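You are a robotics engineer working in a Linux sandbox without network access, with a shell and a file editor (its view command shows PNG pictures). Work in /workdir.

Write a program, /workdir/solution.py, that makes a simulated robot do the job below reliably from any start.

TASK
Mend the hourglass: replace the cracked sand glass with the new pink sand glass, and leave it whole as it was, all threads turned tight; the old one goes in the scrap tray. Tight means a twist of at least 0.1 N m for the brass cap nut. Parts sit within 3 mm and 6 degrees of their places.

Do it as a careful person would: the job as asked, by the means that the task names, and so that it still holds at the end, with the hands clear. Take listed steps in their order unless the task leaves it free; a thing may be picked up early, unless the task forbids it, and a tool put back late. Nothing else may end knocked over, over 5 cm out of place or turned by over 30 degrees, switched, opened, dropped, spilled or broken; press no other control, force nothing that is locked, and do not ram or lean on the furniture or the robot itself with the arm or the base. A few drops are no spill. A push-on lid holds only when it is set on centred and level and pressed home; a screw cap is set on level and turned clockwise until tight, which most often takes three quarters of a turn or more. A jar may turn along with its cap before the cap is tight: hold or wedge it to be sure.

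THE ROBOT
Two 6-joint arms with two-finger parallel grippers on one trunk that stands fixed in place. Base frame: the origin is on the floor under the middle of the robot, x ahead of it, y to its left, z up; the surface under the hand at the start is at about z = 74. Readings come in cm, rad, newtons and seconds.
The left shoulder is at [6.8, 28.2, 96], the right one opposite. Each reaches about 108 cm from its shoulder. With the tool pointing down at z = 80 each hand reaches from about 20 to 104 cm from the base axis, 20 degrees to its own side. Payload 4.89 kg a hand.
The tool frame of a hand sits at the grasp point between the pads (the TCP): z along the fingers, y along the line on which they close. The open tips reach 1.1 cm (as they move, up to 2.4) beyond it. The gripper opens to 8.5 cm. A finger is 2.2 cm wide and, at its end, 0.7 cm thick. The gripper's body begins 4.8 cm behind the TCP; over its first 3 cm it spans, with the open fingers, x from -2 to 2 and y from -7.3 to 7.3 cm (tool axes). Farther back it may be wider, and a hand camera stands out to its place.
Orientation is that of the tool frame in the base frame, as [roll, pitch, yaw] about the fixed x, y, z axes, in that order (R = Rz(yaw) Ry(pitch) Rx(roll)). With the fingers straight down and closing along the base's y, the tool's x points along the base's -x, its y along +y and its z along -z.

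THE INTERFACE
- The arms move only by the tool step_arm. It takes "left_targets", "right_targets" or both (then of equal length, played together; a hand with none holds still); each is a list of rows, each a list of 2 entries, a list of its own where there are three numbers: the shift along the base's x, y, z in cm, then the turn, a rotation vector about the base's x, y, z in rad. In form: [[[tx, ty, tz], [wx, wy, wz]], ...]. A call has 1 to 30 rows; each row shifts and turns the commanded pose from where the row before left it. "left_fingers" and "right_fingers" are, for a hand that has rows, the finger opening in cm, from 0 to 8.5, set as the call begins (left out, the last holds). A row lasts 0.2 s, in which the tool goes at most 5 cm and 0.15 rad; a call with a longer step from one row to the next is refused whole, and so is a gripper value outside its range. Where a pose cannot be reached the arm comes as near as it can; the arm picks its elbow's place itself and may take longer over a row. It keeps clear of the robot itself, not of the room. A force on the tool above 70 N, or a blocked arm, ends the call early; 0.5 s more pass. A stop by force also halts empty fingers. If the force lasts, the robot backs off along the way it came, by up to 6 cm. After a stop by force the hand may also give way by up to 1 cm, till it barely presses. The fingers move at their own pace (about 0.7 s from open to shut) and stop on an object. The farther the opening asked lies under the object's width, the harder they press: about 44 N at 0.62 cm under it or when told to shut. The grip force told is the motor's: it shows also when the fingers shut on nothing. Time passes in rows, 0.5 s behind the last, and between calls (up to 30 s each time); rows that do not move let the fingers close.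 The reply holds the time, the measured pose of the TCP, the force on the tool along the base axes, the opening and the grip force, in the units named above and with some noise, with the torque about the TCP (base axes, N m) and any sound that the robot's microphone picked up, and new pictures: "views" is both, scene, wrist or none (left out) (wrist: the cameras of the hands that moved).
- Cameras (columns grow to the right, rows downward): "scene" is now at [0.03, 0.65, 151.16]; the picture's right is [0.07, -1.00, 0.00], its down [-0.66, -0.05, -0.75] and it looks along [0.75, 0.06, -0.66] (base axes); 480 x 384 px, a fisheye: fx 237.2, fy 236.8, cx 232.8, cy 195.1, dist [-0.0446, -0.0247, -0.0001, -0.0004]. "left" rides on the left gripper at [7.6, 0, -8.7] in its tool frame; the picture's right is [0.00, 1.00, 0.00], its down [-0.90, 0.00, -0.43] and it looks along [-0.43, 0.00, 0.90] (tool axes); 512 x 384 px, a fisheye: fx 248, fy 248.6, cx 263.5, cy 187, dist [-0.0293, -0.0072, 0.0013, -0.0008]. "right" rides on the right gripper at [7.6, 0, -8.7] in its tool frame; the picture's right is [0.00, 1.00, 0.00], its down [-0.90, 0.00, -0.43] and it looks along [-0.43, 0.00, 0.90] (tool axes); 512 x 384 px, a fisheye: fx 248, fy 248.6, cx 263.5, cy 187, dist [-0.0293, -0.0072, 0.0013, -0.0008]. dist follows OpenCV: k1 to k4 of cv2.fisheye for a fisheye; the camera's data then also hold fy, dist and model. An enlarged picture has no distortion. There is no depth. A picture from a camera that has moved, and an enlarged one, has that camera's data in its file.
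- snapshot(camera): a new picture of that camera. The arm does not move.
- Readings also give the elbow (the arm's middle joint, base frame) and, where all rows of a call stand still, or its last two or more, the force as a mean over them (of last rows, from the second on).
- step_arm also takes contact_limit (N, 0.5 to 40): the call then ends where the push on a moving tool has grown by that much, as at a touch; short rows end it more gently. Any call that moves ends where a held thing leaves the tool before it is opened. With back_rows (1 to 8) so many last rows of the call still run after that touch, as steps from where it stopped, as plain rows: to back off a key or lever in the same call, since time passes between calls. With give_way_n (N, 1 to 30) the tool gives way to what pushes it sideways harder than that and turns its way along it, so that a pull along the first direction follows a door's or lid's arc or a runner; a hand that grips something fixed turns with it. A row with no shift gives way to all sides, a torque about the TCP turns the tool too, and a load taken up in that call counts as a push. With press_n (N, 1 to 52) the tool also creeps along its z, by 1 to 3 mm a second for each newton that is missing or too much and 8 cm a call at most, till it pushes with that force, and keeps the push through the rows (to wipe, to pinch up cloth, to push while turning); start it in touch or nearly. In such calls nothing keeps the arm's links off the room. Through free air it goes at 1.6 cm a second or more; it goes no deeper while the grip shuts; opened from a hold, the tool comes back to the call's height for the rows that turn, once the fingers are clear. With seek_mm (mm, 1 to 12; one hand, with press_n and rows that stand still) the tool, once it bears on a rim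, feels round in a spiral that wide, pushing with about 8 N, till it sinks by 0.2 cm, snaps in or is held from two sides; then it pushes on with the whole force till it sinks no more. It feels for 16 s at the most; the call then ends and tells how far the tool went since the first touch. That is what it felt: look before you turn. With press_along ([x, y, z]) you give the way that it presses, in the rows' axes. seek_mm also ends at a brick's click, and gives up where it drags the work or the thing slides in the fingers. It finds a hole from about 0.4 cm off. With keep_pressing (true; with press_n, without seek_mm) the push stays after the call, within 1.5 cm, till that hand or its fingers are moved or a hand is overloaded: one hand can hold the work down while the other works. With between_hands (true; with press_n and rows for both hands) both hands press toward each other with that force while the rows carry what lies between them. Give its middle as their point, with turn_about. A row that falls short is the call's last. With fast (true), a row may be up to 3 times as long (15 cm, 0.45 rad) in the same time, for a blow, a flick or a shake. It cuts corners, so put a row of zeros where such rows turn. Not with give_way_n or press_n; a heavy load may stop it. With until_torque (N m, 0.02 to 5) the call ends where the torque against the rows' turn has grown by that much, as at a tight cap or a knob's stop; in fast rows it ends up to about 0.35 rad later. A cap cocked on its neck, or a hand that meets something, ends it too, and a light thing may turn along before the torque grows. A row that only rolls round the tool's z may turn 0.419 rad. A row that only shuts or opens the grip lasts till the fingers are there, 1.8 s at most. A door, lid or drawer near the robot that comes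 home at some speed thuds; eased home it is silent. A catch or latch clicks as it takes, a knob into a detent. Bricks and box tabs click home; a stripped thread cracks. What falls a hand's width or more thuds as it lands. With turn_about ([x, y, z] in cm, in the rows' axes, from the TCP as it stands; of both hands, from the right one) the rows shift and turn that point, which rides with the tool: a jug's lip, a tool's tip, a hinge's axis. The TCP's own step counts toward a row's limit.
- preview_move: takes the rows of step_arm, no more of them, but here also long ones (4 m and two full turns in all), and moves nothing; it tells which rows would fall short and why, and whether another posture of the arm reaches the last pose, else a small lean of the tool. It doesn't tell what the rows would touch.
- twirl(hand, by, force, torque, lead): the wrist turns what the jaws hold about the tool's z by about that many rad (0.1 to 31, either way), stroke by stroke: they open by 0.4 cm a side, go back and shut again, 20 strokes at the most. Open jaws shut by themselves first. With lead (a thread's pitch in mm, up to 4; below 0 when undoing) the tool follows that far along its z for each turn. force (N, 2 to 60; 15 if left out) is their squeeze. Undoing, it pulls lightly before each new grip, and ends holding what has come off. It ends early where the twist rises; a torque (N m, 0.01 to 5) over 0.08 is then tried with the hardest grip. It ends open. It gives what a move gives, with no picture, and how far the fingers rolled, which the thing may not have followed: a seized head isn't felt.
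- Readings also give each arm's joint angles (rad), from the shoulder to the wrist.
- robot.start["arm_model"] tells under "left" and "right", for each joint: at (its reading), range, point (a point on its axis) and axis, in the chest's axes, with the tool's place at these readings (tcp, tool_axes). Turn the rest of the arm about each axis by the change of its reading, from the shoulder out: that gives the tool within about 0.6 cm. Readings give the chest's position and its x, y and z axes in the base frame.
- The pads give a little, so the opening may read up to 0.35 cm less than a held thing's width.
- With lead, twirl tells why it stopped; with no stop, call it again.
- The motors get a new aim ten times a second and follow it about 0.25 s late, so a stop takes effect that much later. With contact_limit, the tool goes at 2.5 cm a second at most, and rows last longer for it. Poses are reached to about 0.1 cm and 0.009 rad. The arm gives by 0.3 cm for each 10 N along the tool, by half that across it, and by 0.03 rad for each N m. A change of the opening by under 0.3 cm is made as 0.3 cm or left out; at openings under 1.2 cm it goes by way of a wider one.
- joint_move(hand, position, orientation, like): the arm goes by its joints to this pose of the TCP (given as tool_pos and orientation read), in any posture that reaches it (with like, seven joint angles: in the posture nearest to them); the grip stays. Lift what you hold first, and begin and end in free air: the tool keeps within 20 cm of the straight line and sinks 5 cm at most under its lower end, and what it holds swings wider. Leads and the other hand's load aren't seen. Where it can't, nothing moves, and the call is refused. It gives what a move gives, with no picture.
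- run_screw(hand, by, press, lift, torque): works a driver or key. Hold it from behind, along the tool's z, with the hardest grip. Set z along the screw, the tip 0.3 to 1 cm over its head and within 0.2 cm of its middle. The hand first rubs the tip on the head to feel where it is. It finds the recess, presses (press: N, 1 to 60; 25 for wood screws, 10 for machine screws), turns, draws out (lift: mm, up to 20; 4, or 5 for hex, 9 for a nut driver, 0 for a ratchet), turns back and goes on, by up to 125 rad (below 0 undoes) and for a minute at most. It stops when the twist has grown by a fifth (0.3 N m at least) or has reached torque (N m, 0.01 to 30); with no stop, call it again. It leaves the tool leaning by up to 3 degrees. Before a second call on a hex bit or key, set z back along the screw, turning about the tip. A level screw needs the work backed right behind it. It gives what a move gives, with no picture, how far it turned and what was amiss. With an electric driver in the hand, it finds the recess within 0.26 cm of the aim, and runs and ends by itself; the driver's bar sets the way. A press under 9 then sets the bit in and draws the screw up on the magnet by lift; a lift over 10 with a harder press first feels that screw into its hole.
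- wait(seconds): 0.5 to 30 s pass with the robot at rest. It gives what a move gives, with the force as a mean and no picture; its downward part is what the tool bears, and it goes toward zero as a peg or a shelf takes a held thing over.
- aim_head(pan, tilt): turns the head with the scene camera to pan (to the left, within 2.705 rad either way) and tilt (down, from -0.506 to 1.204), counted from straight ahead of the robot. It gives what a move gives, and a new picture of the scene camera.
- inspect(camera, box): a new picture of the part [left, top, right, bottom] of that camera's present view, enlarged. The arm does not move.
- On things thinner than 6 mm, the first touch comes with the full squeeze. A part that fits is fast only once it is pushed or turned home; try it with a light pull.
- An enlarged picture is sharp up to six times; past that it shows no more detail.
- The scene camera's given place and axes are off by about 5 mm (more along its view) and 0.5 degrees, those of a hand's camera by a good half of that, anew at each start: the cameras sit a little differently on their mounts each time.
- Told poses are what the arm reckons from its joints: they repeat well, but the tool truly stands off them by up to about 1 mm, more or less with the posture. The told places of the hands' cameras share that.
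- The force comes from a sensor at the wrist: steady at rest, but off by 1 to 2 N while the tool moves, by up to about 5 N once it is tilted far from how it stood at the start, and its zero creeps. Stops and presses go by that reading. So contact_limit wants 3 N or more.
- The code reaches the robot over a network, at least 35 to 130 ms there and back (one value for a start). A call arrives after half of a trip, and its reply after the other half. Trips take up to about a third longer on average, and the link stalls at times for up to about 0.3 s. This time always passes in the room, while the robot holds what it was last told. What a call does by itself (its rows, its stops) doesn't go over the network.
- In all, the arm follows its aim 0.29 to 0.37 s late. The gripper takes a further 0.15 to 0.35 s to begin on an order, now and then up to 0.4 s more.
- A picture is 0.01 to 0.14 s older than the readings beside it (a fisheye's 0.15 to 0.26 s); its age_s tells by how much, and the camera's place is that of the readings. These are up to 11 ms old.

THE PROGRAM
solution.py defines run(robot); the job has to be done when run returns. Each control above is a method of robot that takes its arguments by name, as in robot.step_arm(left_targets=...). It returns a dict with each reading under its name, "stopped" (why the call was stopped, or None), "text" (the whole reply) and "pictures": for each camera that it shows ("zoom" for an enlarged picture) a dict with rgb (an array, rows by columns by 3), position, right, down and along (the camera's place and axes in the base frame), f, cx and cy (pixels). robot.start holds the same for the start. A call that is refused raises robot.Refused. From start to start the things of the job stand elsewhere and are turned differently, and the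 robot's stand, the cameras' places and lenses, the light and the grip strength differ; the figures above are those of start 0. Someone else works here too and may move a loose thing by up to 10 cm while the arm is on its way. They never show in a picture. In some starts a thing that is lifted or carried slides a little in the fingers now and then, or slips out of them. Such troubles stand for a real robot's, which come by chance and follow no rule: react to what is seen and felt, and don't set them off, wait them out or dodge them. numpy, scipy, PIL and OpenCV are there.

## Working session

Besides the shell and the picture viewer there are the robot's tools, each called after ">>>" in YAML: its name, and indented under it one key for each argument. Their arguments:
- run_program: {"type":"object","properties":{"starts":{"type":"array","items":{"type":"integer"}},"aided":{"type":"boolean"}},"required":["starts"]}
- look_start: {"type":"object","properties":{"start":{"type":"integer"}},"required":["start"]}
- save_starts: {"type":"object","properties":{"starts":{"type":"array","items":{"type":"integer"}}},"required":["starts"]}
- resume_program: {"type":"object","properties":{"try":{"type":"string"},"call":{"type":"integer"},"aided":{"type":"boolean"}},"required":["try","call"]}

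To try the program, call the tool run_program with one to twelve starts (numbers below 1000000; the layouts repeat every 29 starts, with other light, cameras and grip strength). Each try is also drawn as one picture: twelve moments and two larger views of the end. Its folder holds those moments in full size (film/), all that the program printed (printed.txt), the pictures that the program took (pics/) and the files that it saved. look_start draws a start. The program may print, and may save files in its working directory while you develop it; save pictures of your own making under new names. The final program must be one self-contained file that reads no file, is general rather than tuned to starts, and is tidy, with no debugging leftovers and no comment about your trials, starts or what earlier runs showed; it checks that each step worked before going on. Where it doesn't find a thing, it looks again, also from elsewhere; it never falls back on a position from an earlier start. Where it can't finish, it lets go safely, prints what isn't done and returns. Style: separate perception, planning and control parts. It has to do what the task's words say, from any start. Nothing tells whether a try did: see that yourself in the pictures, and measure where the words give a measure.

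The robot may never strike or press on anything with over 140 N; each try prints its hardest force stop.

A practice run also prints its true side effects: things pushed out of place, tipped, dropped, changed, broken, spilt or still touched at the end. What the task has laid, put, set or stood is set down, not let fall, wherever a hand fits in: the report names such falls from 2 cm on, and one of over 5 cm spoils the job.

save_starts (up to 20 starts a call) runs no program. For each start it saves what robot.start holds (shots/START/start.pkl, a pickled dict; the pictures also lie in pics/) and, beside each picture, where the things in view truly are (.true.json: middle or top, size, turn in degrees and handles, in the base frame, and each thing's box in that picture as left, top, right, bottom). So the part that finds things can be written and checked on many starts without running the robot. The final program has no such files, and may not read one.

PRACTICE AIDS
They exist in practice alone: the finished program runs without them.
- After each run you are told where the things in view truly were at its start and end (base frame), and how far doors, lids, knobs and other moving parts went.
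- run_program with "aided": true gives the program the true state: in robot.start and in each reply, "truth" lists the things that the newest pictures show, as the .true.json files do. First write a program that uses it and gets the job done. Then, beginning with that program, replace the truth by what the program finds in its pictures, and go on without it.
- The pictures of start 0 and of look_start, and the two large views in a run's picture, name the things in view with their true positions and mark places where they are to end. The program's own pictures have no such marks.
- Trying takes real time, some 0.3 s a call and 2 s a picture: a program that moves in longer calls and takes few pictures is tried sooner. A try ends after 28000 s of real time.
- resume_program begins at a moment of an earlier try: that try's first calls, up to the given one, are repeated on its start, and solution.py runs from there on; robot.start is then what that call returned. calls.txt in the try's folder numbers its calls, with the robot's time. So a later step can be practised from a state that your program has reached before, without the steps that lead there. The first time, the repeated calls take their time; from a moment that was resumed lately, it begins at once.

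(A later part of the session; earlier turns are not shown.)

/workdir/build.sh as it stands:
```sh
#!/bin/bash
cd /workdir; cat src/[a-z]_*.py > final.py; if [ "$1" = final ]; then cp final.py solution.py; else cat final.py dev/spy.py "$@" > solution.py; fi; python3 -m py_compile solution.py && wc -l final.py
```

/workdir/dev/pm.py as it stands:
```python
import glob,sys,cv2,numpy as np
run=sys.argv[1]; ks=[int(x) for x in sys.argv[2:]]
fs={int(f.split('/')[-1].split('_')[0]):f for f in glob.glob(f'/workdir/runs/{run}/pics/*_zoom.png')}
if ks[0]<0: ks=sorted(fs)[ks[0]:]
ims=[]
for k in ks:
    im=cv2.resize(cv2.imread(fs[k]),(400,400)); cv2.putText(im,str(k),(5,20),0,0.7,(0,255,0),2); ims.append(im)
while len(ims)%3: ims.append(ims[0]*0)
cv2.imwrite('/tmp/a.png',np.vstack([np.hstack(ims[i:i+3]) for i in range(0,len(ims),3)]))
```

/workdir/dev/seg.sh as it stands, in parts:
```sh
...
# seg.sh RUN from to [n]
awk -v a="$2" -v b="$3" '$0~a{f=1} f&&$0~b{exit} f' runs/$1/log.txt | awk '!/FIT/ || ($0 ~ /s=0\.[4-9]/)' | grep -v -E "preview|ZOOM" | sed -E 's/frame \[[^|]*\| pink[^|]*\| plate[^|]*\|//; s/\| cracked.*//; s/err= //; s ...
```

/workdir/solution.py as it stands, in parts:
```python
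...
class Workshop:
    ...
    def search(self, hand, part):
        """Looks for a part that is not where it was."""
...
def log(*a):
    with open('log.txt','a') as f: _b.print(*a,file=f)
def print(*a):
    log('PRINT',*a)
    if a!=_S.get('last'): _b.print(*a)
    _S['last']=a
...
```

```bash
cd /workdir && cp final_052.py solution.py && cat > /tmp/tw.py <<'E'
import re,sys,numpy as np
for run in sys.argv[1:]:
    cur=None; out=[]; pos=None; last=None
    for l in open(f'runs/{run}/log.txt'):
        if l.startswith('== STEP'):
            if out: print(run[4:],cur,' '.join(out[-int(26):])); 
            out=[]; cur=l[8:19] if 'screw nut' in l else None; last=None
        if not cur: continue
        m=re.search(r' p=\[([^\]]*)\]',l)
        if m: pos=np.array(eval(m.group(1)))
        if 'twist_to.swing' in l: out.append('('+re.search(r'Mz=(\S+)',l).group(1)+('!' if 'STOP' in l else '')+')')
        if 'stroke.swing' in l and 'STOP' in l: out.append('stop')
        if l.startswith('   TWIST'): out.append('T%.2f'%float(l.split()[2]))
        if l.startswith('   T '):
            things=re.findall(r'(\w+) \[([^\]]*)\] (\S+) (\S+)',l)
            nuts=[(np.linalg.norm((np.array(eval(p))-pos)[:2]),float(y)) for n,p,y,t in things if n=='nut']
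            fr=[float(y) for n,p,y,t in things if n=='frame']
            if nuts and fr and min(nuts)[0]<1:
                a='%d'%((min(nuts)[1]-fr[0])%360)
                if a!=last or out[-1][0]=='T': out.append(a)
                last=a
    if out: print(run[4:],cur,' '.join(out))
E
python3 /tmp/tw.py 053_start141 053_start145 053_start140 053_start143 053_start148 053_start150
```

```text
start141 screw nut 1 288 262 115 153 189 227 266 304 342 stop 255 (-0.08!) (0.07) T0.08 251 (-0.09!) (0.21) T0.22 242
start141 screw nut 2 283 264 118 158 199 238 276 316 358 stop 266 (-0.11!) (0.08) T0.08 252 (-0.11!) (0.22) T0.22 241
start141 screw nut 3 286 271 117 155 194 234 273 315 356 stop 267 (-0.03!) (0.1) T0.08 257 (-0.09!) (0.23) T0.22 248
start145 screw nut 1 279 251 101 139 185 225 264 303 341 stop 240 (-0.08!) (0.05) T0.08 239 (-0.1!) (0.2) T0.22 227
start145 screw nut 2 280 260 113 149 189 231 277 315 355 stop 258 (-0.11!) (0.06) T0.08 248 (-0.18!) (0.24) T0.22 237
start145 screw nut 3 293 278 128 167 207 246 285 326 6 stop 279 (-0.06!) (0.08) T0.08 268 (-0.12!) (0.18) T0.22 259
start140 screw nut 1 350 324 174 213 252 290 329 8 47 stop 326 (-0.04!) (0.03) T0.08 322 (-0.14!) (0.2) T0.22 303
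start140 screw nut 2 301 282 136 175 215 255 297 338 17 stop 280 (-0.07!) (0.06) T0.08 271 (-0.18!) (0.23) T0.22 258
start140 screw nut 3 289 276 124 162 202 246 287 327 8 stop 274 (-0.09!) (0.08) T0.08 265 (-0.07!) (0.2) T0.22 254
start143 screw nut 1 284 257 114 160 202 247 292 334 14 stop 252 (-0.06!) (0.06) T0.08 249 (0.05) T0.02 239 (-0.09!) (0.19) T0.20 237
start143 screw nut 2 236 282 329 10 stop 258 (-0.09!) (0.05) T0.08 246 (0.06) T0.00 243 (0.06) T0.01 241 (0.05) T0.04 239 (0.07) T0.05 237 (-0.09!) (0.14) T0.16 237
start143 screw nut 3 T0.00 91 128 stop 48 (-0.01) T0.01 12 56 95 stop 320 (-0.08!) (0.05) T0.08 318 (0.04) T0.06 310 (0.07) T0.06 307 (-0.16!) (0.17) T0.18 305
start148 screw nut 1 288 261 117 156 196 237 284 325 7 stop 264 (-0.06!) (0.06) T0.08 254 (0.23) T0.08 242 (0.12) T0.07 241 (-0.03!) (0.18) T0.18 240
start148 screw nut 2 301 302 283 135 175 215 257 301 344 37 stop 285 (-0.05!) (0.06) T0.08 274 (0.16) T0.07 263 (-0.05!) (0.17) T0.20 261
start148 screw nut 3 322 310 159 197 235 275 313 353 36 stop 306 (-0.08!) (0.04) T0.08 304 (0.06) T0.04 295 (0.08) T0.05 291 (-0.11!) (0.14) T0.18 290
start150 screw nut 1 304 277 126 164 201 240 281 320 359 stop 278 (-0.08!) (0.04) T0.08 269 (0.08) T0.06 261 (-0.08!) (0.18) T0.20 257
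start150 screw nut 2 290 268 123 162 201 242 288 328 8 stop 269 (-0.04!) (0.08) T0.08 255 (0.15) T0.04 246 (-0.09!) (0.18) T0.20 244
start150 screw nut 3 278 126 164 203 stop 178 (0.01) T0.00 146 193 234 273 315 stop 273 (-0.02!) (0.07) T0.08 266 (0.1) T0.05 257 (-0.03!) (0.15) T0.20 256
```

```bash
cd /workdir && ./build.sh && cmp final.py final_052.py
```

```text
1878 final.py
```

>>> run_program:
  starts: [152,153,154,155,156,157,158,159,160,161,162,163]
  aided: true

```text
start 152: the program ran to its end; ended at 1606 s after 946 calls; force stops 0; side effects: none; picture: runs/055_start152/film.png
truly, at the start (base frame, cm): hourglass frame middle [81.5, -0.4, 83.2], turned -89.0 degrees; pink sand glass middle [87.2, 12.7, 81.2], turned -89.0 degrees; hourglass end plate middle [81.5, -0.4, 90.7], turned -89.0 degrees; cracked sand glass middle [81.5, -0.4, 83.0], turned -89.0 degrees; scrap tray top [84.9, -20.4, 75.1], turned -89.0 degrees
truly, at the end (base frame, cm): hourglass frame middle [81.3, -0.4, 83.2], turned -89.0 degrees; pink sand glass middle [81.2, -0.5, 83.0], turned -128.0 degrees; hourglass end plate middle [81.3, -0.4, 90.7], turned -89.0 degrees; brass cap nut middle [86.0, -0.3, 91.9], turned 142.0 degrees; brass cap nut middle [78.9, 3.6, 91.9], turned 139.0 degrees; brass cap nut middle [79.0, -4.5, 91.9], turned 143.0 degrees; cracked sand glass middle [83.3, -21.1, 81.6], turned -133.0 degrees; scrap tray top [84.9, -20.4, 75.1], turned -89.0 degrees
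The hourglass is mended.

start 153: the program ran to its end; ended at 1364 s after 836 calls; force stops 0; side effects: none; picture: runs/055_start153/film.png
truly, at the start (base frame, cm): hourglass frame middle [82.0, 13.8, 83.2], turned -88.0 degrees; pink sand glass middle [87.5, 27.0, 81.2], turned -88.0 degrees; hourglass end plate middle [82.0, 13.8, 90.7], turned -88.0 degrees; brass cap nut middle [86.7, 14.0, 91.9], turned -88.0 degrees; brass cap nut middle [79.5, 17.8, 91.9], turned -88.0 degrees; brass cap nut middle [79.8, 9.7, 91.9], turned -88.0 degrees; cracked sand glass middle [82.0, 13.8, 83.0], turned -88.0 degrees; scrap tray top [85.6, -6.1, 75.1], turned -88.0 degrees
truly, at the end (base frame, cm): hourglass frame middle [82.0, 13.8, 83.2], turned -87.0 degrees; pink sand glass middle [81.9, 13.8, 83.0], turned -135.0 degrees; hourglass end plate middle [81.9, 13.7, 90.7], turned -87.0 degrees; brass cap nut middle [86.7, 14.0, 91.9], turned 157.0 degrees; brass cap nut middle [79.5, 17.7, 91.9], turned 146.0 degrees; brass cap nut middle [79.8, 9.6, 91.9], turned 163.0 degrees; cracked sand glass middle [84.1, -6.8, 81.6], turned -125.0 degrees; scrap tray top [85.6, -6.1, 75.1], turned -88.0 degrees
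The hourglass is mended.

start 154: the program ran to its end; ended at 1492 s after 898 calls; force stops 0; side effects: none; picture: runs/055_start154/film.png
truly, at the start (base frame, cm): hourglass frame middle [82.4, 6.7, 83.2], turned -91.0 degrees; pink sand glass middle [88.6, 19.6, 81.2], turned -91.0 degrees; hourglass end plate middle [82.4, 6.7, 90.7], turned -91.0 degrees; brass cap nut middle [80.1, 10.8, 91.9], turned -91.0 degrees; cracked sand glass middle [82.4, 6.7, 83.0], turned -91.0 degrees; scrap tray top [85.1, -13.3, 75.1], turned -91.0 degrees
truly, at the end (base frame, cm): hourglass frame middle [82.6, 6.8, 83.2], turned -91.0 degrees; pink sand glass middle [82.5, 6.9, 83.0], turned -136.0 degrees; hourglass end plate middle [82.6, 6.8, 90.7], turned -90.0 degrees; brass cap nut middle [87.3, 6.7, 91.9], turned 158.0 degrees; brass cap nut middle [80.3, 10.9, 91.9], turned 155.0 degrees; brass cap nut middle [80.1, 2.8, 91.9], turned 170.0 degrees; cracked sand glass middle [83.5, -13.9, 81.6], turned -125.0 degrees; scrap tray top [85.1, -13.3, 75.1], turned -91.0 degrees
The hourglass is mended.

start 155: the program ran to its end; ended at 1356 s after 810 calls; force stops 0; side effects: none; picture: runs/055_start155/film.png
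truly, at the start (base frame, cm): hourglass frame middle [86.5, 10.5, 83.2], turned -91.0 degrees; pink sand glass middle [92.8, 23.3, 81.2], turned -91.0 degrees; hourglass end plate middle [86.5, 10.5, 90.7], turned -91.0 degrees; brass cap nut middle [91.2, 10.3, 91.9], turned -91.0 degrees; brass cap nut middle [84.3, 14.6, 91.9], turned -91.0 degrees; brass cap nut middle [84.1, 6.4, 91.9], turned -91.0 degrees; cracked sand glass middle [86.5, 10.5, 83.0], turned -91.0 degrees; scrap tray top [89.0, -9.6, 75.1], turned -91.0 degrees
truly, at the end (base frame, cm): hourglass frame middle [86.6, 10.4, 83.2], turned -91.0 degrees; pink sand glass middle [86.6, 10.4, 83.0], turned -139.0 degrees; hourglass end plate middle [86.6, 10.5, 90.7], turned -91.0 degrees; brass cap nut middle [91.3, 10.3, 91.9], turned 161.0 degrees; brass cap nut middle [84.3, 14.5, 91.9], turned 153.0 degrees; brass cap nut middle [84.2, 6.4, 91.9], turned 161.0 degrees; cracked sand glass middle [87.5, -10.3, 81.6], turned -128.0 degrees; scrap tray top [89.0, -9.6, 75.1], turned -91.0 degrees
The hourglass is mended.

start 156: the program ran to its end; ended at 1542 s after 849 calls; force stops 0; side effects: none; picture: runs/055_start156/film.png
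truly, at the start (base frame, cm): hourglass frame middle [81.3, -2.8, 83.2], turned -92.0 degrees; pink sand glass middle [87.6, 10.0, 81.2], turned -92.0 degrees; hourglass end plate middle [81.2, -2.8, 90.7], turned -92.0 degrees; brass cap nut middle [78.8, -6.8, 91.9], turned -92.0 degrees; cracked sand glass middle [81.3, -2.8, 83.0], turned -92.0 degrees; scrap tray top [83.7, -22.9, 75.1], turned -92.0 degrees
truly, at the end (base frame, cm): hourglass frame middle [81.4, -2.9, 83.2], turned -91.0 degrees; pink sand glass middle [81.4, -2.8, 83.0], turned -131.0 degrees; hourglass end plate middle [81.4, -2.8, 90.7], turned -91.0 degrees; brass cap nut middle [86.1, -3.0, 91.9], turned 163.0 degrees; brass cap nut middle [79.1, 1.3, 91.9], turned 157.0 degrees; brass cap nut middle [78.9, -6.9, 91.9], turned 164.0 degrees; cracked sand glass middle [82.2, -23.5, 81.6], turned -136.0 degrees; scrap tray top [83.7, -22.9, 75.1], turned -92.0 degrees
The hourglass is mended.

start 157: the program ran to its end; ended at 1533 s after 865 calls; force stops 0; side effects: none; picture: runs/055_start157/film.png
truly, at the start (base frame, cm): hourglass frame middle [82.5, -1.7, 83.2], turned -88.0 degrees; pink sand glass middle [87.9, 11.6, 81.2], turned -88.0 degrees; hourglass end plate middle [82.5, -1.7, 90.7], turned -88.0 degrees; brass cap nut middle [87.2, -1.5, 91.9], turned -88.0 degrees; brass cap nut middle [80.0, 2.3, 91.9], turned -88.0 degrees; cracked sand glass middle [82.5, -1.7, 83.0], turned -88.0 degrees; scrap tray top [86.3, -21.5, 75.1], turned -88.0 degrees
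truly, at the end (base frame, cm): hourglass frame middle [82.4, -1.6, 83.2], turned -88.0 degrees; pink sand glass middle [82.5, -1.6, 83.0], turned -125.0 degrees; hourglass end plate middle [82.5, -1.6, 90.7], turned -88.0 degrees; brass cap nut middle [87.1, -1.4, 91.9], turned 142.0 degrees; brass cap nut middle [79.9, 2.4, 91.9], turned 164.0 degrees; brass cap nut middle [80.2, -5.8, 91.9], turned 167.0 degrees; cracked sand glass middle [84.9, -22.2, 81.6], turned -135.0 degrees; scrap tray top [86.4, -21.5, 75.1], turned -88.0 degrees
The hourglass is mended.

start 158: the program ran to its end; ended at 1091 s after 646 calls; force stops 9, the hardest at 108 N; side effects: none; picture: runs/055_start158/film.png
truly, at the start (base frame, cm): hourglass frame middle [80.7, 5.6, 83.2], turned -90.0 degrees; pink sand glass middle [86.7, 18.6, 81.2], turned -90.0 degrees; hourglass end plate middle [80.7, 5.6, 90.7], turned -90.0 degrees; brass cap nut middle [85.4, 5.6, 91.9], turned -90.0 degrees; brass cap nut middle [78.3, 9.7, 91.9], turned -90.0 degrees; cracked sand glass middle [80.7, 5.6, 83.0], turned -90.0 degrees; scrap tray top [83.7, -14.4, 75.1], turned -90.0 degrees
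truly, at the end (base frame, cm): hourglass frame middle [74.5, 40.0, 82.9], turned -44.0 degrees; pink sand glass middle [74.5, 40.0, 82.7], turned -90.0 degrees; hourglass end plate middle [74.5, 40.6, 90.4], turned -45.0 degrees; brass cap nut middle [77.8, 44.0, 91.3], turned -167.0 degrees; brass cap nut middle [63.3, 36.9, 75.0], turned -116.0 degrees; brass cap nut middle [61.4, 26.1, 75.0], turned -159.0 degrees; cracked sand glass middle [82.3, -15.0, 81.6], turned -131.0 degrees; scrap tray top [83.7, -14.5, 75.1], turned -90.0 degrees
Trouble in 'screw nut 1 tight': something is in the hand's way.
Trouble in 'screw nut 1 tight': the left arm was stopped (stopped in row 4 (left hand): the force on the tool passed its limit at 93 N (the readings are from after the stop); the commanded pose is now the measured one).
Trouble in 'screw nut 1 tight': the left arm was stopped (stopped in row 5 (left hand): the force on the tool passed its limit at 102 N (the readings are from after the stop); the commanded pose is now the measured one).
Trouble in 'screw nut 1 tight': the left arm was stopped (stopped in row 4 (left hand): the force on the tool passed its limit at 106 N (the readings are from after the stop); the commanded pose is now the measured one).
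Trouble in 'screw nut 1 tight': the left arm was stopped (stopped in row 5 (left hand): the force on the tool passed its limit at 97 N (the readings are from after the stop); the commanded pose is now the measured one).
Trouble in 'screw nut 1 tight': the left arm was stopped (stopped in row 5 (left hand): the force on the tool passed its limit at 108 N (the readings are from after the stop); the commanded pose is now the measured one).
Trouble in 'screw nut 1 tight': the left arm was stopped (stopped in row 5 (left hand): the force on the tool passed its limit at 95 N (the readings are from after the stop); the commanded pose is now the measured one).
Trouble in 'let go safely': the left arm was stopped (stopped in row 5 (left hand): the force on the tool passed its limit at 100 N (the readings are from after the stop); the commanded pose is now the measured one).
Trouble in 'let go safely': the left arm was stopped (stopped in row 5 (left hand): the force on the tool passed its limit at 103 N (the readings are from after the stop); the commanded pose is now the measured one).
Trouble in 'let go safely': the cap nut has left the fingers.
Not done: screw nut 1 tight, screw nut 2 tight, screw nut 3 tight, put the hourglass back, clear the hands.

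start 159: the program ran to its end; ended at 1398 s after 878 calls; force stops 0; side effects: none; picture: runs/055_start159/film.png
truly, at the start (base frame, cm): hourglass frame middle [82.5, 9.9, 83.2], turned -87.0 degrees; pink sand glass middle [87.9, 23.2, 81.2], turned -87.0 degrees; hourglass end plate middle [82.5, 9.9, 90.7], turned -87.0 degrees; brass cap nut middle [87.2, 10.2, 91.9], turned -87.0 degrees; brass cap nut middle [80.0, 13.9, 91.9], turned -87.0 degrees; brass cap nut middle [80.3, 5.8, 91.9], turned -87.0 degrees; cracked sand glass middle [82.5, 9.9, 83.0], turned -87.0 degrees; scrap tray top [86.4, -9.9, 75.1], turned -87.0 degrees
truly, at the end (base frame, cm): hourglass frame middle [82.6, 9.9, 83.2], turned -88.0 degrees; pink sand glass middle [82.5, 9.9, 83.0], turned -132.0 degrees; hourglass end plate middle [82.6, 9.9, 90.7], turned -88.0 degrees; brass cap nut middle [87.3, 10.1, 91.9], turned 159.0 degrees; brass cap nut middle [80.1, 13.8, 91.9], turned 154.0 degrees; brass cap nut middle [80.4, 5.7, 91.9], turned 166.0 degrees; cracked sand glass middle [84.9, -10.6, 81.6], turned -128.0 degrees; scrap tray top [86.4, -9.9, 75.1], turned -87.0 degrees
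The hourglass is mended.

start 160: the program ran to its end; ended at 1513 s after 846 calls; force stops 0; side effects: none; picture: runs/055_start160/film.png
truly, at the start (base frame, cm): hourglass frame middle [82.2, 5.9, 83.2], turned -90.0 degrees; pink sand glass middle [88.2, 18.9, 81.2], turned -90.0 degrees; hourglass end plate middle [82.2, 5.9, 90.7], turned -90.0 degrees; brass cap nut middle [86.9, 5.9, 91.9], turned -90.0 degrees; brass cap nut middle [79.9, 9.9, 91.9], turned -90.0 degrees; brass cap nut middle [79.9, 1.8, 91.9], turned -90.0 degrees; cracked sand glass middle [82.2, 5.9, 83.0], turned -90.0 degrees; scrap tray top [85.2, -14.1, 75.1], turned -90.0 degrees
truly, at the end (base frame, cm): hourglass frame middle [82.4, 5.9, 83.2], turned -90.0 degrees; pink sand glass middle [82.4, 5.8, 83.0], turned -134.0 degrees; hourglass end plate middle [82.4, 5.8, 90.7], turned -90.0 degrees; brass cap nut middle [87.1, 5.9, 91.9], turned 146.0 degrees; brass cap nut middle [80.1, 10.0, 91.9], turned 142.0 degrees; brass cap nut middle [80.1, 1.8, 91.9], turned 147.0 degrees; cracked sand glass middle [83.7, -14.8, 81.6], turned -131.0 degrees; scrap tray top [85.2, -14.1, 75.1], turned -90.0 degrees
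The hourglass is mended.

start 161: the program ran to its end; ended at 1433 s after 834 calls; force stops 0; side effects: none; picture: runs/055_start161/film.png
truly, at the start (base frame, cm): hourglass frame middle [81.7, 11.0, 83.2], turned -89.0 degrees; pink sand glass middle [87.5, 24.1, 81.2], turned -89.0 degrees; hourglass end plate middle [81.7, 11.0, 90.7], turned -89.0 degrees; brass cap nut middle [79.3, 15.1, 91.9], turned -89.0 degrees; brass cap nut middle [79.4, 6.9, 91.9], turned -89.0 degrees; cracked sand glass middle [81.7, 11.0, 83.0], turned -89.0 degrees; scrap tray top [84.9, -8.9, 75.1], turned -89.0 degrees
truly, at the end (base frame, cm): hourglass frame middle [81.7, 11.0, 83.2], turned -89.0 degrees; pink sand glass middle [81.7, 11.0, 83.0], turned -136.0 degrees; hourglass end plate middle [81.6, 11.0, 90.7], turned -89.0 degrees; brass cap nut middle [86.4, 11.0, 91.9], turned 156.0 degrees; brass cap nut middle [79.3, 15.0, 91.9], turned 149.0 degrees; brass cap nut middle [79.4, 6.9, 91.9], turned 165.0 degrees; cracked sand glass middle [83.4, -9.6, 81.6], turned -127.0 degrees; scrap tray top [84.9, -8.9, 75.1], turned -89.0 degrees
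The hourglass is mended.

start 162: the program ran to its end; ended at 1416 s after 901 calls; force stops 0; side effects: none; picture: runs/055_start162/film.png
truly, at the start (base frame, cm): hourglass frame middle [85.9, 9.6, 83.2], turned -91.0 degrees; pink sand glass middle [92.0, 22.6, 81.2], turned -91.0 degrees; hourglass end plate middle [85.9, 9.6, 90.7], turned -91.0 degrees; brass cap nut middle [83.6, 13.7, 91.9], turned -91.0 degrees; cracked sand glass middle [85.9, 9.6, 83.0], turned -91.0 degrees; scrap tray top [88.7, -10.4, 75.1], turned -91.0 degrees
truly, at the end (base frame, cm): hourglass frame middle [85.9, 9.5, 83.2], turned -91.0 degrees; pink sand glass middle [85.9, 9.5, 83.0], turned -139.0 degrees; hourglass end plate middle [85.9, 9.5, 90.7], turned -91.0 degrees; brass cap nut middle [90.6, 9.4, 91.9], turned 147.0 degrees; brass cap nut middle [83.6, 13.6, 91.9], turned 138.0 degrees; brass cap nut middle [83.5, 5.4, 91.9], turned 154.0 degrees; cracked sand glass middle [87.1, -10.9, 81.6], turned -129.0 degrees; scrap tray top [88.7, -10.4, 75.1], turned -91.0 degrees
The hourglass is mended.

start 163: the program ran to its end; ended at 1584 s after 941 calls; force stops 0; side effects: none; picture: runs/055_start163/film.png
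truly, at the start (base frame, cm): hourglass frame middle [80.5, -4.0, 83.2], turned -90.0 degrees; pink sand glass middle [86.5, 9.0, 81.2], turned -90.0 degrees; hourglass end plate middle [80.5, -4.0, 90.7], turned -90.0 degrees; brass cap nut middle [78.1, 0.0, 91.9], turned -90.0 degrees; brass cap nut middle [78.1, -8.1, 91.9], turned -90.0 degrees; cracked sand glass middle [80.5, -4.0, 83.0], turned -90.0 degrees; scrap tray top [83.5, -24.0, 75.1], turned -90.0 degrees; scrap tray middle [83.5, -24.0, 76.2], turned -90.0 degrees
truly, at the end (base frame, cm): hourglass frame middle [62.4, -9.1, 82.5], turned -90.0 degrees; pink sand glass middle [62.5, -9.1, 82.3], turned -127.0 degrees; hourglass end plate middle [62.5, -9.2, 90.0], turned -90.0 degrees; brass cap nut middle [67.1, -9.2, 91.2], turned 145.0 degrees; brass cap nut middle [60.1, -5.1, 91.2], turned 144.0 degrees; brass cap nut middle [60.1, -13.2, 91.2], turned 160.0 degrees; cracked sand glass middle [81.9, -24.7, 81.6], turned -138.0 degrees; scrap tray top [83.5, -24.0, 75.1], turned -90.0 degrees
Trouble in 'put the hourglass back': the tray is nowhere to be seen.
Not done: put the hourglass back, clear the hands.
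```

```bash
cd /workdir && cp final_052.py solution.py; awk '/== STEP screw nut 1/{f=1} f' runs/055_start158/log.txt | awk '!/FIT/ || ($0 ~ /s=0\.[4-9]/)' | grep -v -E "preview|ZOOM" | sed -E 's/\| pink[^|]*\|/|/; s/\| cracked.*//; s/err= //; s/stopped in row/row/' | cut -c1-215 | head -120
```

```text
== STEP screw nut 1 tight 767.7
[456] travel.cross.go r t=770.0 p=[62.72, 7.11, 98.96] tilt=[-1.  1.] q6=-0.176 F=[0.4, 0.0, -0.2] Mz=0.01 w=8.52 g=0.0  
[457] travel.cross.go r t=773.5 p=[45.91, -37.98, 110.03] tilt=[-5.  4.] q6=-0.243 F=[0.7, -0.3, -0.4] Mz=0.01 w=8.52 g=0.0  
[459] travel.cross.go l t=776.0 p=[66.47, 37.49, 98.95] tilt=[ 2. -2.] q6=-0.223 F=[-0.1, 0.6, -1.3] Mz=0.0 w=3.24 g=0.1  
[460] find.travel.go l t=781.8 p=[66.42, 37.51, 86.24] tilt=[ 2. -2.] q6=-0.223 F=[0.2, 0.7, 0.1] Mz=0.0 w=3.24 g=0.0  
[461] find.travel.go l t=784.5 p=[66.48, 37.5, 81.26] tilt=[-5.  6.] q6=-0.227 F=[0.7, 0.5, 0.0] Mz=0.0 w=3.24 g=0.1  
   T frame [62.6, 7.1, 82.5] -83.0 0 | plate [62.6, 7.1, 90.0] -83.0 0 | nut [72.6, 42.8, 75.0] -149.0 0 | nut [66.4, 30.5, 75.0] -164.0 0 
[464] travel.cross.go l t=787.5 p=[66.47, 37.48, 98.94] tilt=[-5.  6.] q6=-0.225 F=[0.1, 0.8, -0.8] Mz=0.01 w=3.24 g=0.0  
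[465] travel.cross.go l t=789.0 p=[57.52, 38.24, 110.04] tilt=[ 7. -4.] q6=-0.265 F=[0.4, 0.6, -0.9] Mz=-0.01 w=8.52 g=0.0  
   T frame [62.6, 7.1, 82.5] -83.0 0 | plate [62.6, 7.1, 90.0] -83.0 0 | nut [72.6, 42.8, 75.0] -149.0 0 | nut [66.4, 30.5, 75.0] -164.0 0 | nut [61.4, 26.1, 75.0] -159.0 0 
   FIT nut [72.68 42.8  74.  ] yaw -146.7 tilt 0.0 d=[0.1  0.01 0.  ] s=0.70 w=8.52 nut:0.70
   FIT nut [71.73 42.77 75.05] yaw -89.9 tilt 90.0 d=[ 0.03 -0.02 -0.  ] s=0.63 w=8.52 nut:0.63
   FIT nut [73.99 42.8  75.05] yaw 90.8 tilt 90.0 d=[0.29 0.01 0.  ] s=0.44 w=8.52 nut:0.44
   FIT nut [72.82 42.84 76.  ] yaw 33.3 tilt 180.0 d=[0.24 0.05 0.  ] s=0.63 w=8.52 nut:0.63
   FIT nut [72.32 42.73 74.7 ] yaw -146.7 tilt 0.0 d=[-0.01 -0.01  0.  ] s=0.70 w=8.52 nut:0.70
   FIT nut [71.36 42.7  75.75] yaw -89.8 tilt 90.0 d=[ 0.23 -0.04 -0.  ] s=0.60 w=8.52 nut:0.60
   FIT nut [73.61 42.74 75.75] yaw 90.8 tilt 90.0 d=[0.48 0.   0.  ] s=0.46 w=8.52 nut:0.46
   FIT nut [72.5  42.76 76.7 ] yaw 33.3 tilt 180.0 d=[0.16 0.02 0.  ] s=0.64 w=8.52 nut:0.64
   T frame [62.6, 7.1, 82.5] -83.0 0 | plate [62.6, 7.1, 90.0] -83.0 0 | nut [72.6, 42.8, 75.0] -149.0 0 | nut [66.4, 30.5, 75.0] -164.0 0 
   FIT nut [72.32 42.75 74.7 ] yaw -146.7 tilt 0.0 d=[-0.01  0.02 -0.  ] s=0.73 w=8.52 nut:0.73
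   FIT nut [72.69 42.82 74.  ] yaw -146.7 tilt 0.0 d=[-0.03 -0.01  0.  ] s=0.79 w=8.52 nut:0.79
   FIT nut [71.68 42.58 75.05] yaw -77.5 tilt 90.0 d=[-0.04 -0.01 -0.  ] s=0.49 w=8.52 nut:0.49
   FIT nut [72.85 42.85 76.  ] yaw 33.3 tilt 180.0 d=[0.04 0.02 0.  ] s=0.61 w=8.52 nut:0.61
   FIT nut [72.32 42.75 74.7 ] yaw -146.7 tilt 0.0 d=[-0.01  0.02 -0.  ] s=0.73 w=8.52 nut:0.73
   FIT nut [71.3  42.51 75.75] yaw -77.5 tilt 90.0 d=[-0.02  0.02 -0.  ] s=0.46 w=8.52 nut:0.46
   FIT nut [72.49 42.78 76.7 ] yaw 33.3 tilt 180.0 d=[-0.01 -0.03 -0.  ] s=0.65 w=8.52 nut:0.65
   FIT nut [72.65 42.82 74.07] yaw -146.7 tilt 0.4 d=[-0.06 -0.    0.07] s=0.80 w=8.52 nut:0.80
   FIT nut [72.42 42.77 74.53] yaw -146.7 tilt 0.4 d=[ 0.1   0.04 -0.17] s=0.78 w=8.52 nut:0.78
[470] travel.cross.go l t=796.4 p=[72.65, 42.77, 98.99] tilt=[-5.  6.] q6=-0.202 F=[0.4, 0.7, -0.5] Mz=-0.01 w=3.24 g=0.1  
[471] find.travel.go l t=802.2 p=[72.68, 42.77, 86.29] tilt=[-2. -4.] q6=-0.197 F=[0.6, 0.5, 0.0] Mz=0.01 w=3.24 g=0.2  
[472] find.travel.go l t=805.1 p=[72.71, 42.87, 81.23] tilt=[-2. -4.] q6=-0.206 F=[0.1, 0.8, 0.1] Mz=0.0 w=3.24 g=0.0  
   T frame [62.6, 7.1, 82.5] -83.0 0 | plate [62.6, 7.1, 90.0] -83.0 0 | nut [72.6, 42.8, 75.0] -149.0 0 | nut [66.4, 30.5, 75.0] -164.0 0 
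   FIT nut [72.69 42.81 74.  ] yaw -146.7 tilt 0.0 d=[ 0.   -0.01  0.  ] s=0.68 w=3.24 nut:0.68
   FIT nut [72.69 42.81 74.  ] yaw -146.7 tilt 0.0 d=[0.   0.02 0.  ] s=0.68 w=3.24 nut:0.68
   FIT nut [72.83 42.81 76.  ] yaw 33.3 tilt 180.0 d=[-0.01  0.01 -0.  ] s=0.41 w=3.24 nut:0.41
   FIT nut [72.68 42.83 74.02] yaw -146.7 tilt 0.6 d=[-0.01  0.04  0.02] s=0.70 w=3.24 nut:0.70
   FIT nut [72.67 42.83 74.04] yaw -146.7 tilt 0.6 d=[ 0.3   0.01 -0.66] s=0.70 w=3.24 nut:0.70
[476] pick_up.take.go l t=817.5 p=[72.69, 42.85, 81.23] tilt=[7. 4.] q6=-0.199 F=[0.3, 0.5, -0.4] Mz=-0.01 w=3.24 g=0.0  
[477] pick_up.take.go l t=820.0 p=[72.68, 42.81, 76.76] tilt=[-3.  4.] q6=-0.199 F=[0.0, 1.0, 0.2] Mz=0.01 w=3.24 g=0.0  
[478] take.close_on.set_fingers l t=821.2 p=[72.68, 42.82, 76.77] tilt=[-3.  4.] q6=-0.199 F=[-0.3, 1.3, 0.1] Mz=0.0 w=2.08 g=16.3  
[479] pick_up.rise.go l t=822.9 p=[72.68, 42.82, 78.3] tilt=[-3.  4.] q6=-0.199 F=[-0.1, 0.3, -0.6] Mz=-0.01 w=2.08 g=16.6  
   T frame [62.6, 7.1, 82.5] -83.0 0 | plate [62.6, 7.1, 90.0] -83.0 0 | nut [72.6, 42.7, 76.6] -149.0 0 | nut [66.4, 30.5, 75.0] -164.0 0 
   FIT nut [72.68 42.75 75.51] yaw -146.7 tilt 0.2 d=[-0.01 -0.07 -0.02] s=0.72 w=2.08 nut:0.72
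   FIT nut [72.68 42.75 75.51] yaw -146.7 tilt 0.2 d=[-0.01 -0.07 -0.02] s=0.72 w=2.08 nut:0.72
   HOLD cap nut shift [-0.   -0.06  0.01] turn [ 0.27 -0.21  0.04] at [-0.02 -0.07  1.61]
[482] travel.cross.go l t=825.2 p=[72.65, 42.81, 82.07] tilt=[-3.  4.] q6=-0.197 F=[0.4, 0.7, -1.6] Mz=-0.02 w=2.08 g=16.5  
[483] travel.cross.go l t=829.9 p=[67.45, 7.74, 96.99] tilt=[-1.  8.] q6=-0.229 F=[-0.1, 0.4, -0.9] Mz=-0.02 w=2.08 g=16.2  
   T frame [62.6, 7.1, 82.5] -83.0 0 | plate [62.6, 7.1, 90.0] -83.0 0 | nut [67.4, 7.8, 95.3] 178.0 0 | nut [66.4, 30.5, 75.0] -164.0 0 
   FIT base [62.73  7.12 73.98] yaw 7.0 tilt 0.0 d=[-0.02 -0.06 -0.02] s=0.54 w=2.08 knob:0.25 plate:0.79 stud0:0.56 stud1:0.49 stud2:0.45
   T frame [62.6, 7.1, 82.5] -83.0 0 | plate [62.6, 7.1, 90.0] -83.0 0 | nut [67.4, 7.8, 95.3] 178.0 0 | nut [66.4, 30.5, 75.0] -164.0 0 
   FIT nut [67.44  7.75 94.25] yaw -178.9 tilt 0.2 d=[0.   0.04 0.03] s=0.64 w=2.08 nut:0.64
   FIT nut [67.44  7.75 94.26] yaw -178.9 tilt 0.2 d=[0.   0.04 0.04] s=0.64 w=2.08 nut:0.64
   HOLD cap nut shift [ 0.02  0.   -0.03] turn [-0.1  -0.05 -0.02] at [ 0.   -0.07  1.58]
   T frame [62.6, 7.1, 82.5] -83.0 0 | plate [62.6, 7.1, 90.0] -83.0 0 | nut [67.4, 7.8, 95.3] 178.0 0 | nut [66.4, 30.5, 75.0] -164.0 0 
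   STUD [-0.03 -0.    0.  ]
[488] start_nut.insert.go l t=832.5 p=[67.48, 7.76, 96.98] tilt=[-8.  9.] q6=-0.237 F=[0.1, 0.7, -1.0] Mz=0.0 w=2.08 g=16.1  
[489] start_nut.insert.go l t=834.4 p=[67.38, 7.8, 94.18] tilt=[-11.  -0.] q6=-0.232 F=[-0.3, 0.9, -0.2] Mz=0.02 w=2.08 g=16.5  
[490] insert.settle.go l t=835.2 p=[67.35, 7.7, 94.31] tilt=[-0.  9.] q6=-0.236 F=[0.0, 1.1, -0.3] Mz=-0.01 w=2.08 g=16.0  
[491] insert.settle.go l t=836.1 p=[67.48, 7.77, 94.29] tilt=[-8.  9.] q6=-0.229 F=[0.2, 1.2, -0.6] Mz=0.0 w=2.08 g=16.0  
[492] insert.settle.go l t=837.0 p=[67.34, 7.67, 94.13] tilt=[-7.  8.] q6=-0.229 F=[0.3, 0.7, -0.5] Mz=0.0 w=2.08 g=16.6  
[493] insert.lower.go l t=839.2 p=[67.42, 7.74, 93.55] tilt=[ 1. -1.] q6=-0.232 F=[0.5, 0.1, 0.2] Mz=0.01 w=2.08 g=15.7 STOP row 8 (left hand): the force on the tool changed by as much as was asked; the commanded po
[494] start_nut.rise.go l t=840.1 p=[67.42, 7.74, 93.55] tilt=[ 1. -1.] q6=-0.232 F=[0.2, 0.6, 2.2] Mz=0.01 w=2.08 g=16.3  
[495] start_nut.stroke.swing l t=844.6 p=[67.45, 7.61, 93.54] tilt=[ 5. -1.] q6=-2.803 F=[2.7, 1.1, -0.8] Mz=0.01 w=2.08 g=16.1  
[496] start_nut.rise.go l t=846.5 p=[67.45, 7.62, 93.54] tilt=[4. 0.] q6=-2.8 F=[1.9, 1.4, -2.2] Mz=-0.01 w=2.08 g=16.3 STOP row 7 (left hand): the force on the tool changed by as much as was asked; the commanded po
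[497] put_nut_on.start_nut.set_fingers l t=847.8 p=[67.45, 7.62, 93.54] tilt=[4. 0.] q6=-2.8 F=[0.2, 1.1, -0.5] Mz=0.0 w=3.17 g=0.0  
[498] start_nut.settle.go l t=848.7 p=[67.36, 7.61, 93.57] tilt=[4. 0.] q6=-2.8 F=[0.1, 1.0, 0.0] Mz=0.01 w=3.17 g=0.1  
[499] start_nut.settle.go l t=849.6 p=[67.39, 7.73, 93.44] tilt=[-5.  0.] q6=-2.801 F=[-0.1, 0.6, -0.3] Mz=-0.01 w=3.17 g=0.0  
[500] start_nut.settle.go l t=850.4 p=[67.35, 7.63, 93.52] tilt=[-5.  1.] q6=-2.8 F=[0.3, 1.0, -0.4] Mz=0.0 w=3.17 g=0.1  
[501] put_nut_on.regrip.wind l t=853.9 p=[67.36, 7.65, 93.5] tilt=[-5. -3.] q6=2.798 F=[0.1, 0.7, -0.6] Mz=-0.01 w=3.17 g=0.1  
   T frame [62.8, 7.3, 82.5] -86.0 0 | plate [62.8, 7.3, 90.0] -86.0 0 | nut [67.5, 7.6, 91.8] 30.0 0 | nut [66.4, 30.5, 75.0] -164.0 0 
   FIT nut [67.61  7.57 90.75] yaw 0.0 tilt 0.0 d=[ 0.22 -0.1  -0.01] s=0.57 w=3.17 nut:0.57
[504] regrip.settle.go l t=856.2 p=[67.58, 7.61, 93.54] tilt=[3. 4.] q6=2.798 F=[0.0, 1.0, -0.9] Mz=-0.01 w=3.17 g=0.0  
[505] put_nut_on.close_on.set_fingers l t=857.4 p=[67.58, 7.61, 93.55] tilt=[5. 6.] q6=2.798 F=[0.0, 0.7, -0.8] Mz=-0.01 w=2.04 g=12.5  
[506] put_nut_on.stroke.swing l t=861.7 p=[67.64, 7.57, 93.43] tilt=[2. 2.] q6=-2.805 F=[1.5, 1.1, 1.5] Mz=-0.01 w=2.04 g=12.6  
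[507] put_nut_on.regrip.set_fingers l t=863.0 p=[67.59, 7.58, 93.43] tilt=[2. 2.] q6=-2.805 F=[0.5, 0.9, -1.1] Mz=0.0 w=3.24 g=0.0  
[508] put_nut_on.regrip.wind l t=866.5 p=[67.6, 7.59, 93.4] tilt=[1. 1.] q6=2.806 F=[0.7, 0.1, -0.4] Mz=-0.02 w=3.24 g=0.0  
   T frame [62.9, 7.3, 82.5] -87.0 0 | plate [62.9, 7.3, 90.0] -87.0 0 | nut [67.6, 7.5, 91.7] 70.0 0 | nut [66.4, 30.5, 75.0] -164.0 0 
   FIT nut [67.68  7.54 90.65] yaw 0.0 tilt 0.0 d=[ 0.07 -0.03 -0.02] s=0.58 w=3.24 nut:0.58
[511] regrip.settle.go l t=868.5 p=[67.7, 7.55, 93.42] tilt=[1. 1.] q6=2.805 F=[0.3, 0.4, -0.8] Mz=0.0 w=3.24 g=0.0  
[512] put_nut_on.close_on.set_fingers l t=869.6 p=[67.68, 7.53, 93.43] tilt=[1. 1.] q6=2.805 F=[0.2, 0.3, -0.9] Mz=-0.01 w=2.04 g=16.4  
[513] put_nut_on.stroke.swing l t=873.5 p=[67.79, 7.55, 93.35] tilt=[4. 2.] q6=-2.801 F=[3.6, 0.2, 1.0] Mz=0.02 w=2.04 g=16.4  
[514] put_nut_on.regrip.set_fingers l t=875.2 p=[67.83, 7.54, 93.33] tilt=[2. 2.] q6=-2.805 F=[-0.1, 0.6, -0.6] Mz=-0.02 w=3.24 g=0.1  
[515] put_nut_on.regrip.wind l t=878.7 p=[67.66, 7.55, 93.24] tilt=[-2. -3.] q6=2.806 F=[-0.6, 0.5, -0.6] Mz=0.0 w=3.24 g=0.1  
   T frame [63.0, 7.5, 82.5] -90.0 0 | plate [63.0, 7.5, 90.0] -90.0 0 | nut [67.7, 7.5, 91.6] 109.0 0 | nut [66.4, 30.5, 75.0] -164.0 0 
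   FIT nut [67.81  7.47 90.57] yaw 0.0 tilt 0.0 d=[ 0.13 -0.06 -0.01] s=0.57 w=3.24 nut:0.57
[518] regrip.settle.go l t=880.8 p=[67.87, 7.5, 93.37] tilt=[0. 7.] q6=2.806 F=[0.2, 0.8, -0.5] Mz=-0.01 w=3.24 g=0.1  
[519] regrip.settle.go l t=881.7 p=[67.72, 7.45, 93.35] tilt=[ 7. -3.] q6=2.805 F=[-0.1, 0.7, -0.5] Mz=0.0 w=3.24 g=0.1  
[520] regrip.settle.go l t=882.5 p=[67.84, 7.51, 93.24] tilt=[-2. -3.] q6=2.803 F=[-0.4, 0.7, -0.9] Mz=0.0 w=3.24 g=0.0  
[521] put_nut_on.close_on.set_fingers l t=883.8 p=[67.82, 7.48, 93.24] tilt=[-2. -3.] q6=2.803 F=[-0.3, 1.0, -0.9] Mz=0.0 w=2.08 g=16.2  
[522] put_nut_on.stroke.swing l t=888.9 p=[67.99, 7.43, 93.18] tilt=[ 0. -4.] q6=-2.798 F=[3.0, 0.4, 0.6] Mz=0.02 w=2.08 g=17.1  
[523] put_nut_on.regrip.set_fingers l t=890.2 p=[67.86, 7.52, 93.15] tilt=[-5. -4.] q6=-2.796 F=[0.1, 0.9, -0.6] Mz=0.0 w=3.19 g=0.0  
[524] put_nut_on.regrip.wind l t=893.7 p=[67.83, 7.5, 93.15] tilt=[-8.  0.] q6=2.801 F=[-0.3, 1.1, -0.3] Mz=0.0 w=3.19 g=0.0  
   T frame [63.2, 7.6, 82.5] -93.0 0 | plate [63.3, 7.6, 90.0] -93.0 0 | nut [67.9, 7.3, 91.5] 148.0 0 | nut [66.4, 30.5, 75.0] -164.0 0 
   FIT nut [68.01  7.33 90.49] yaw 0.0 tilt 0.0 d=[ 0.2  -0.14  0.  ] s=0.61 w=3.19 nut:0.61
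[527] regrip.settle.go l t=895.7 p=[68.0, 7.33, 93.18] tilt=[ 1. -2.] q6=2.8 F=[-0.2, 0.6, -0.6] Mz=0.0 w=3.17 g=0.0  
[528] put_nut_on.close_on.set_fingers l t=897.0 p=[68.03, 7.33, 93.19] tilt=[ 3. -3.] q6=2.8 F=[0.8, 1.0, -0.2] Mz=-0.01 w=2.08 g=17.1  
[529] put_nut_on.stroke.swing l t=901.7 p=[68.08, 7.24, 93.11] tilt=[ 5. -2.] q6=-2.803 F=[3.3, -0.1, 0.4] Mz=-0.02 w=2.04 g=15.8  
[530] put_nut_on.regrip.set_fingers l t=903.0 p=[68.06, 7.32, 93.08] tilt=[ 5. -1.] q6=-2.798 F=[0.3, 0.7, -0.4] Mz=-0.01 w=3.19 g=0.1  
[531] put_nut_on.regrip.wind l t=906.5 p=[68.01, 7.31, 93.07] tilt=[-1. -4.] q6=2.803 F=[-0.1, 0.6, -0.2] Mz=0.0 w=3.19 g=0.0  
   T frame [63.4, 7.7, 82.5] -96.0 0 | plate [63.4, 7.7, 90.0] -96.0 0 | nut [68.1, 7.2, 91.4] -169.0 0 | nut [66.4, 30.5, 75.0] -164.0 0 
   FIT nut [68.18  7.2  90.4 ] yaw 0.0 tilt 0.0 d=[ 0.18 -0.13 -0.01] s=0.58 w=3.19 nut:0.58
[534] regrip.settle.go l t=908.5 p=[68.23, 7.24, 93.19] tilt=[1. 6.] q6=2.801 F=[0.1, 0.9, -0.5] Mz=-0.01 w=3.17 g=0.0  
[535] put_nut_on.close_on.set_fingers l t=910.4 p=[68.22, 7.22, 93.19] tilt=[1. 6.] q6=2.803 F=[0.2, 0.7, -0.6] Mz=0.01 w=2.08 g=16.7  
[536] put_nut_on.stroke.swing l t=915.1 p=[68.34, 7.18, 93.06] tilt=[7. 4.] q6=-2.803 F=[2.9, -0.7, 1.1] Mz=0.01 w=2.08 g=16.7  
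[537] put_nut_on.regrip.set_fingers l t=916.4 p=[68.21, 7.2, 93.0] tilt=[-2.  6.] q6=-2.796 F=[0.0, 0.6, -0.6] Mz=-0.01 w=3.19 g=0.0  
[538] put_nut_on.regrip.wind l t=919.9 p=[68.19, 7.2, 93.01] tilt=[5. 3.] q6=2.803 F=[-0.3, 1.1, -0.1] Mz=-0.01 w=3.19 g=0.0  
   T frame [63.6, 7.8, 82.5] -98.0 0 | plate [63.6, 7.9, 90.0] -98.0 0 | nut [68.2, 7.1, 91.3] -129.0 0 | nut [66.4, 30.5, 75.0] -164.0 0 
   FIT nut [68.31  7.14 90.31] yaw 0.0 tilt 0.0 d=[ 0.13 -0.06 -0.  ] s=0.60 w=3.19 nut:0.60
[541] regrip.settle.go l t=922.1 p=[68.31, 7.19, 92.99] tilt=[5. 3.] q6=2.8 F=[-0.3, 0.8, -0.9] Mz=0.01 w=3.19 g=0.0  
[542] put_nut_on.close_on.set_fingers l t=923.4 p=[68.3, 7.17, 93.09] tilt=[-5. -3.] q6=2.796 F=[-0.1, 0.5, -1.0] Mz=0.0 w=2.08 g=17.3  
[543] put_nut_on.stroke.swing l t=928.0 p=[68.3, 7.2, 92.99] tilt=[ 0. -2.] q6=-2.806 F=[-0.4, 0.7, 2.4] Mz=0.01 w=2.08 g=17.1  
[544] put_nut_on.regrip.set_fingers l t=929.3 p=[68.31, 7.18, 92.87] tilt=[ 0. -2.] q6=-2.808 F=[-0.2, 0.5, -0.1] Mz=0.0 w=3.19 g=0.0  
[545] put_nut_on.regrip.wind l t=932.8 p=[68.28, 7.17, 92.95] tilt=[0. 0.] q6=2.806 F=[-0.4, 0.9, -0.2] Mz=-0.01 w=3.19 g=0.0  
   T frame [63.6, 7.8, 82.5] -98.0 0 | plate [63.7, 7.9, 90.0] -98.0 0 | nut [68.2, 7.1, 91.3] -90.0 0 | nut [66.4, 30.5, 75.0] -164.0 0 
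   FIT nut [68.35  7.13 90.2 ] yaw 0.0 tilt 0.0 d=[ 0.04 -0.01 -0.02] s=0.53 w=3.19 nut:0.53
[548] regrip.settle.go l t=934.9 p=[68.38, 7.15, 92.93] tilt=[-0. -0.] q6=2.803 F=[-0.5, 1.0, -0.4] Mz=-0.02 w=3.19 g=0.1  
[549] put_nut_on.close_on.set_fingers l t=936.1 p=[68.36, 7.13, 92.94] tilt=[-0. -0.] q6=2.803 F=[-0.7, 0.8, -0.6] Mz=-0.01 w=2.08 g=16.9  
[550] put_nut_on.stroke.swing l t=941.4 p=[68.3, 7.11, 92.9] tilt=[-1. -2.] q6=1.044 F=[-1.2, 1.8, -0.9] Mz=-0.05 w=2.08 g=16.4 STOP row 13 (left hand): the torque grew by the amount asked; the commanded pose is now
[551] twist_to.regrip.set_fingers l t=942.7 p=[68.3, 7.11, 92.9] tilt=[-1. -2.] q6=1.044 F=[-0.4, 1.5, -0.8] Mz=-0.01 w=3.19 g=0.1  
[552] twist_to.regrip.wind l t=943.8 p=[68.3, 7.1, 92.9] tilt=[-3. -3.] q6=1.504 F=[0.2, 1.2, -0.4] Mz=-0.01 w=3.19 g=0.1  
```

```bash
cd /workdir && ls runs/055_start163/pics | sort -n | tail -8; grep -n "look_for_tray\|survey.look" runs/055_start163/log.txt | head -20; python3 dev/pm.py 055_start163 -3
```

```text
989_scene.json
989_scene.png
991_zoom.json
991_zoom.png
993_scene.json
993_scene.png
995_zoom.json
995_zoom.png
4:[5] survey.look.enlarge ZOOM {'camera': 'scene', 'box': [137, 115, 328, 306]}
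567:[395] look_for_tray.look.enlarge ZOOM {'camera': 'scene', 'box': [167, 141, 288, 263]}
1167:[913] look_for_tray.look.enlarge ZOOM {'camera': 'scene', 'box': [173, 139, 293, 260]}
1169:TB look_for_tray < put_hourglass_back < st
1173:[917] look_for_tray.look.enlarge ZOOM {'camera': 'scene', 'box': [172, 139, 293, 260]}
1175:TB look_for_tray < put_hourglass_back < st
1179:[921] look_for_tray.look.enlarge ZOOM {'camera': 'scene', 'box': [172, 139, 293, 260]}
1181:TB look_for_tray < put_hourglass_back < st
1185:[925] look_for_tray.look.enlarge ZOOM {'camera': 'scene', 'box': [172, 139, 293, 260]}
1187:TB look_for_tray < put_hourglass_back < st
1191:[929] look_for_tray.look.enlarge ZOOM {'camera': 'scene', 'box': [172, 139, 293, 260]}
1193:TB look_for_tray < put_hourglass_back < st
1197:[933] look_for_tray.look.enlarge ZOOM {'camera': 'scene', 'box': [172, 139, 293, 260]}
1199:TB look_for_tray < put_hourglass_back < st
1203:[937] look_for_tray.look.enlarge ZOOM {'camera': 'scene', 'box': [172, 139, 293, 260]}
1205:TB look_for_tray < put_hourglass_back < st
1209:[941] look_for_tray.look.enlarge ZOOM {'camera': 'scene', 'box': [172, 139, 293, 260]}
1211:TB look_for_tray < put_hourglass_back < st
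```

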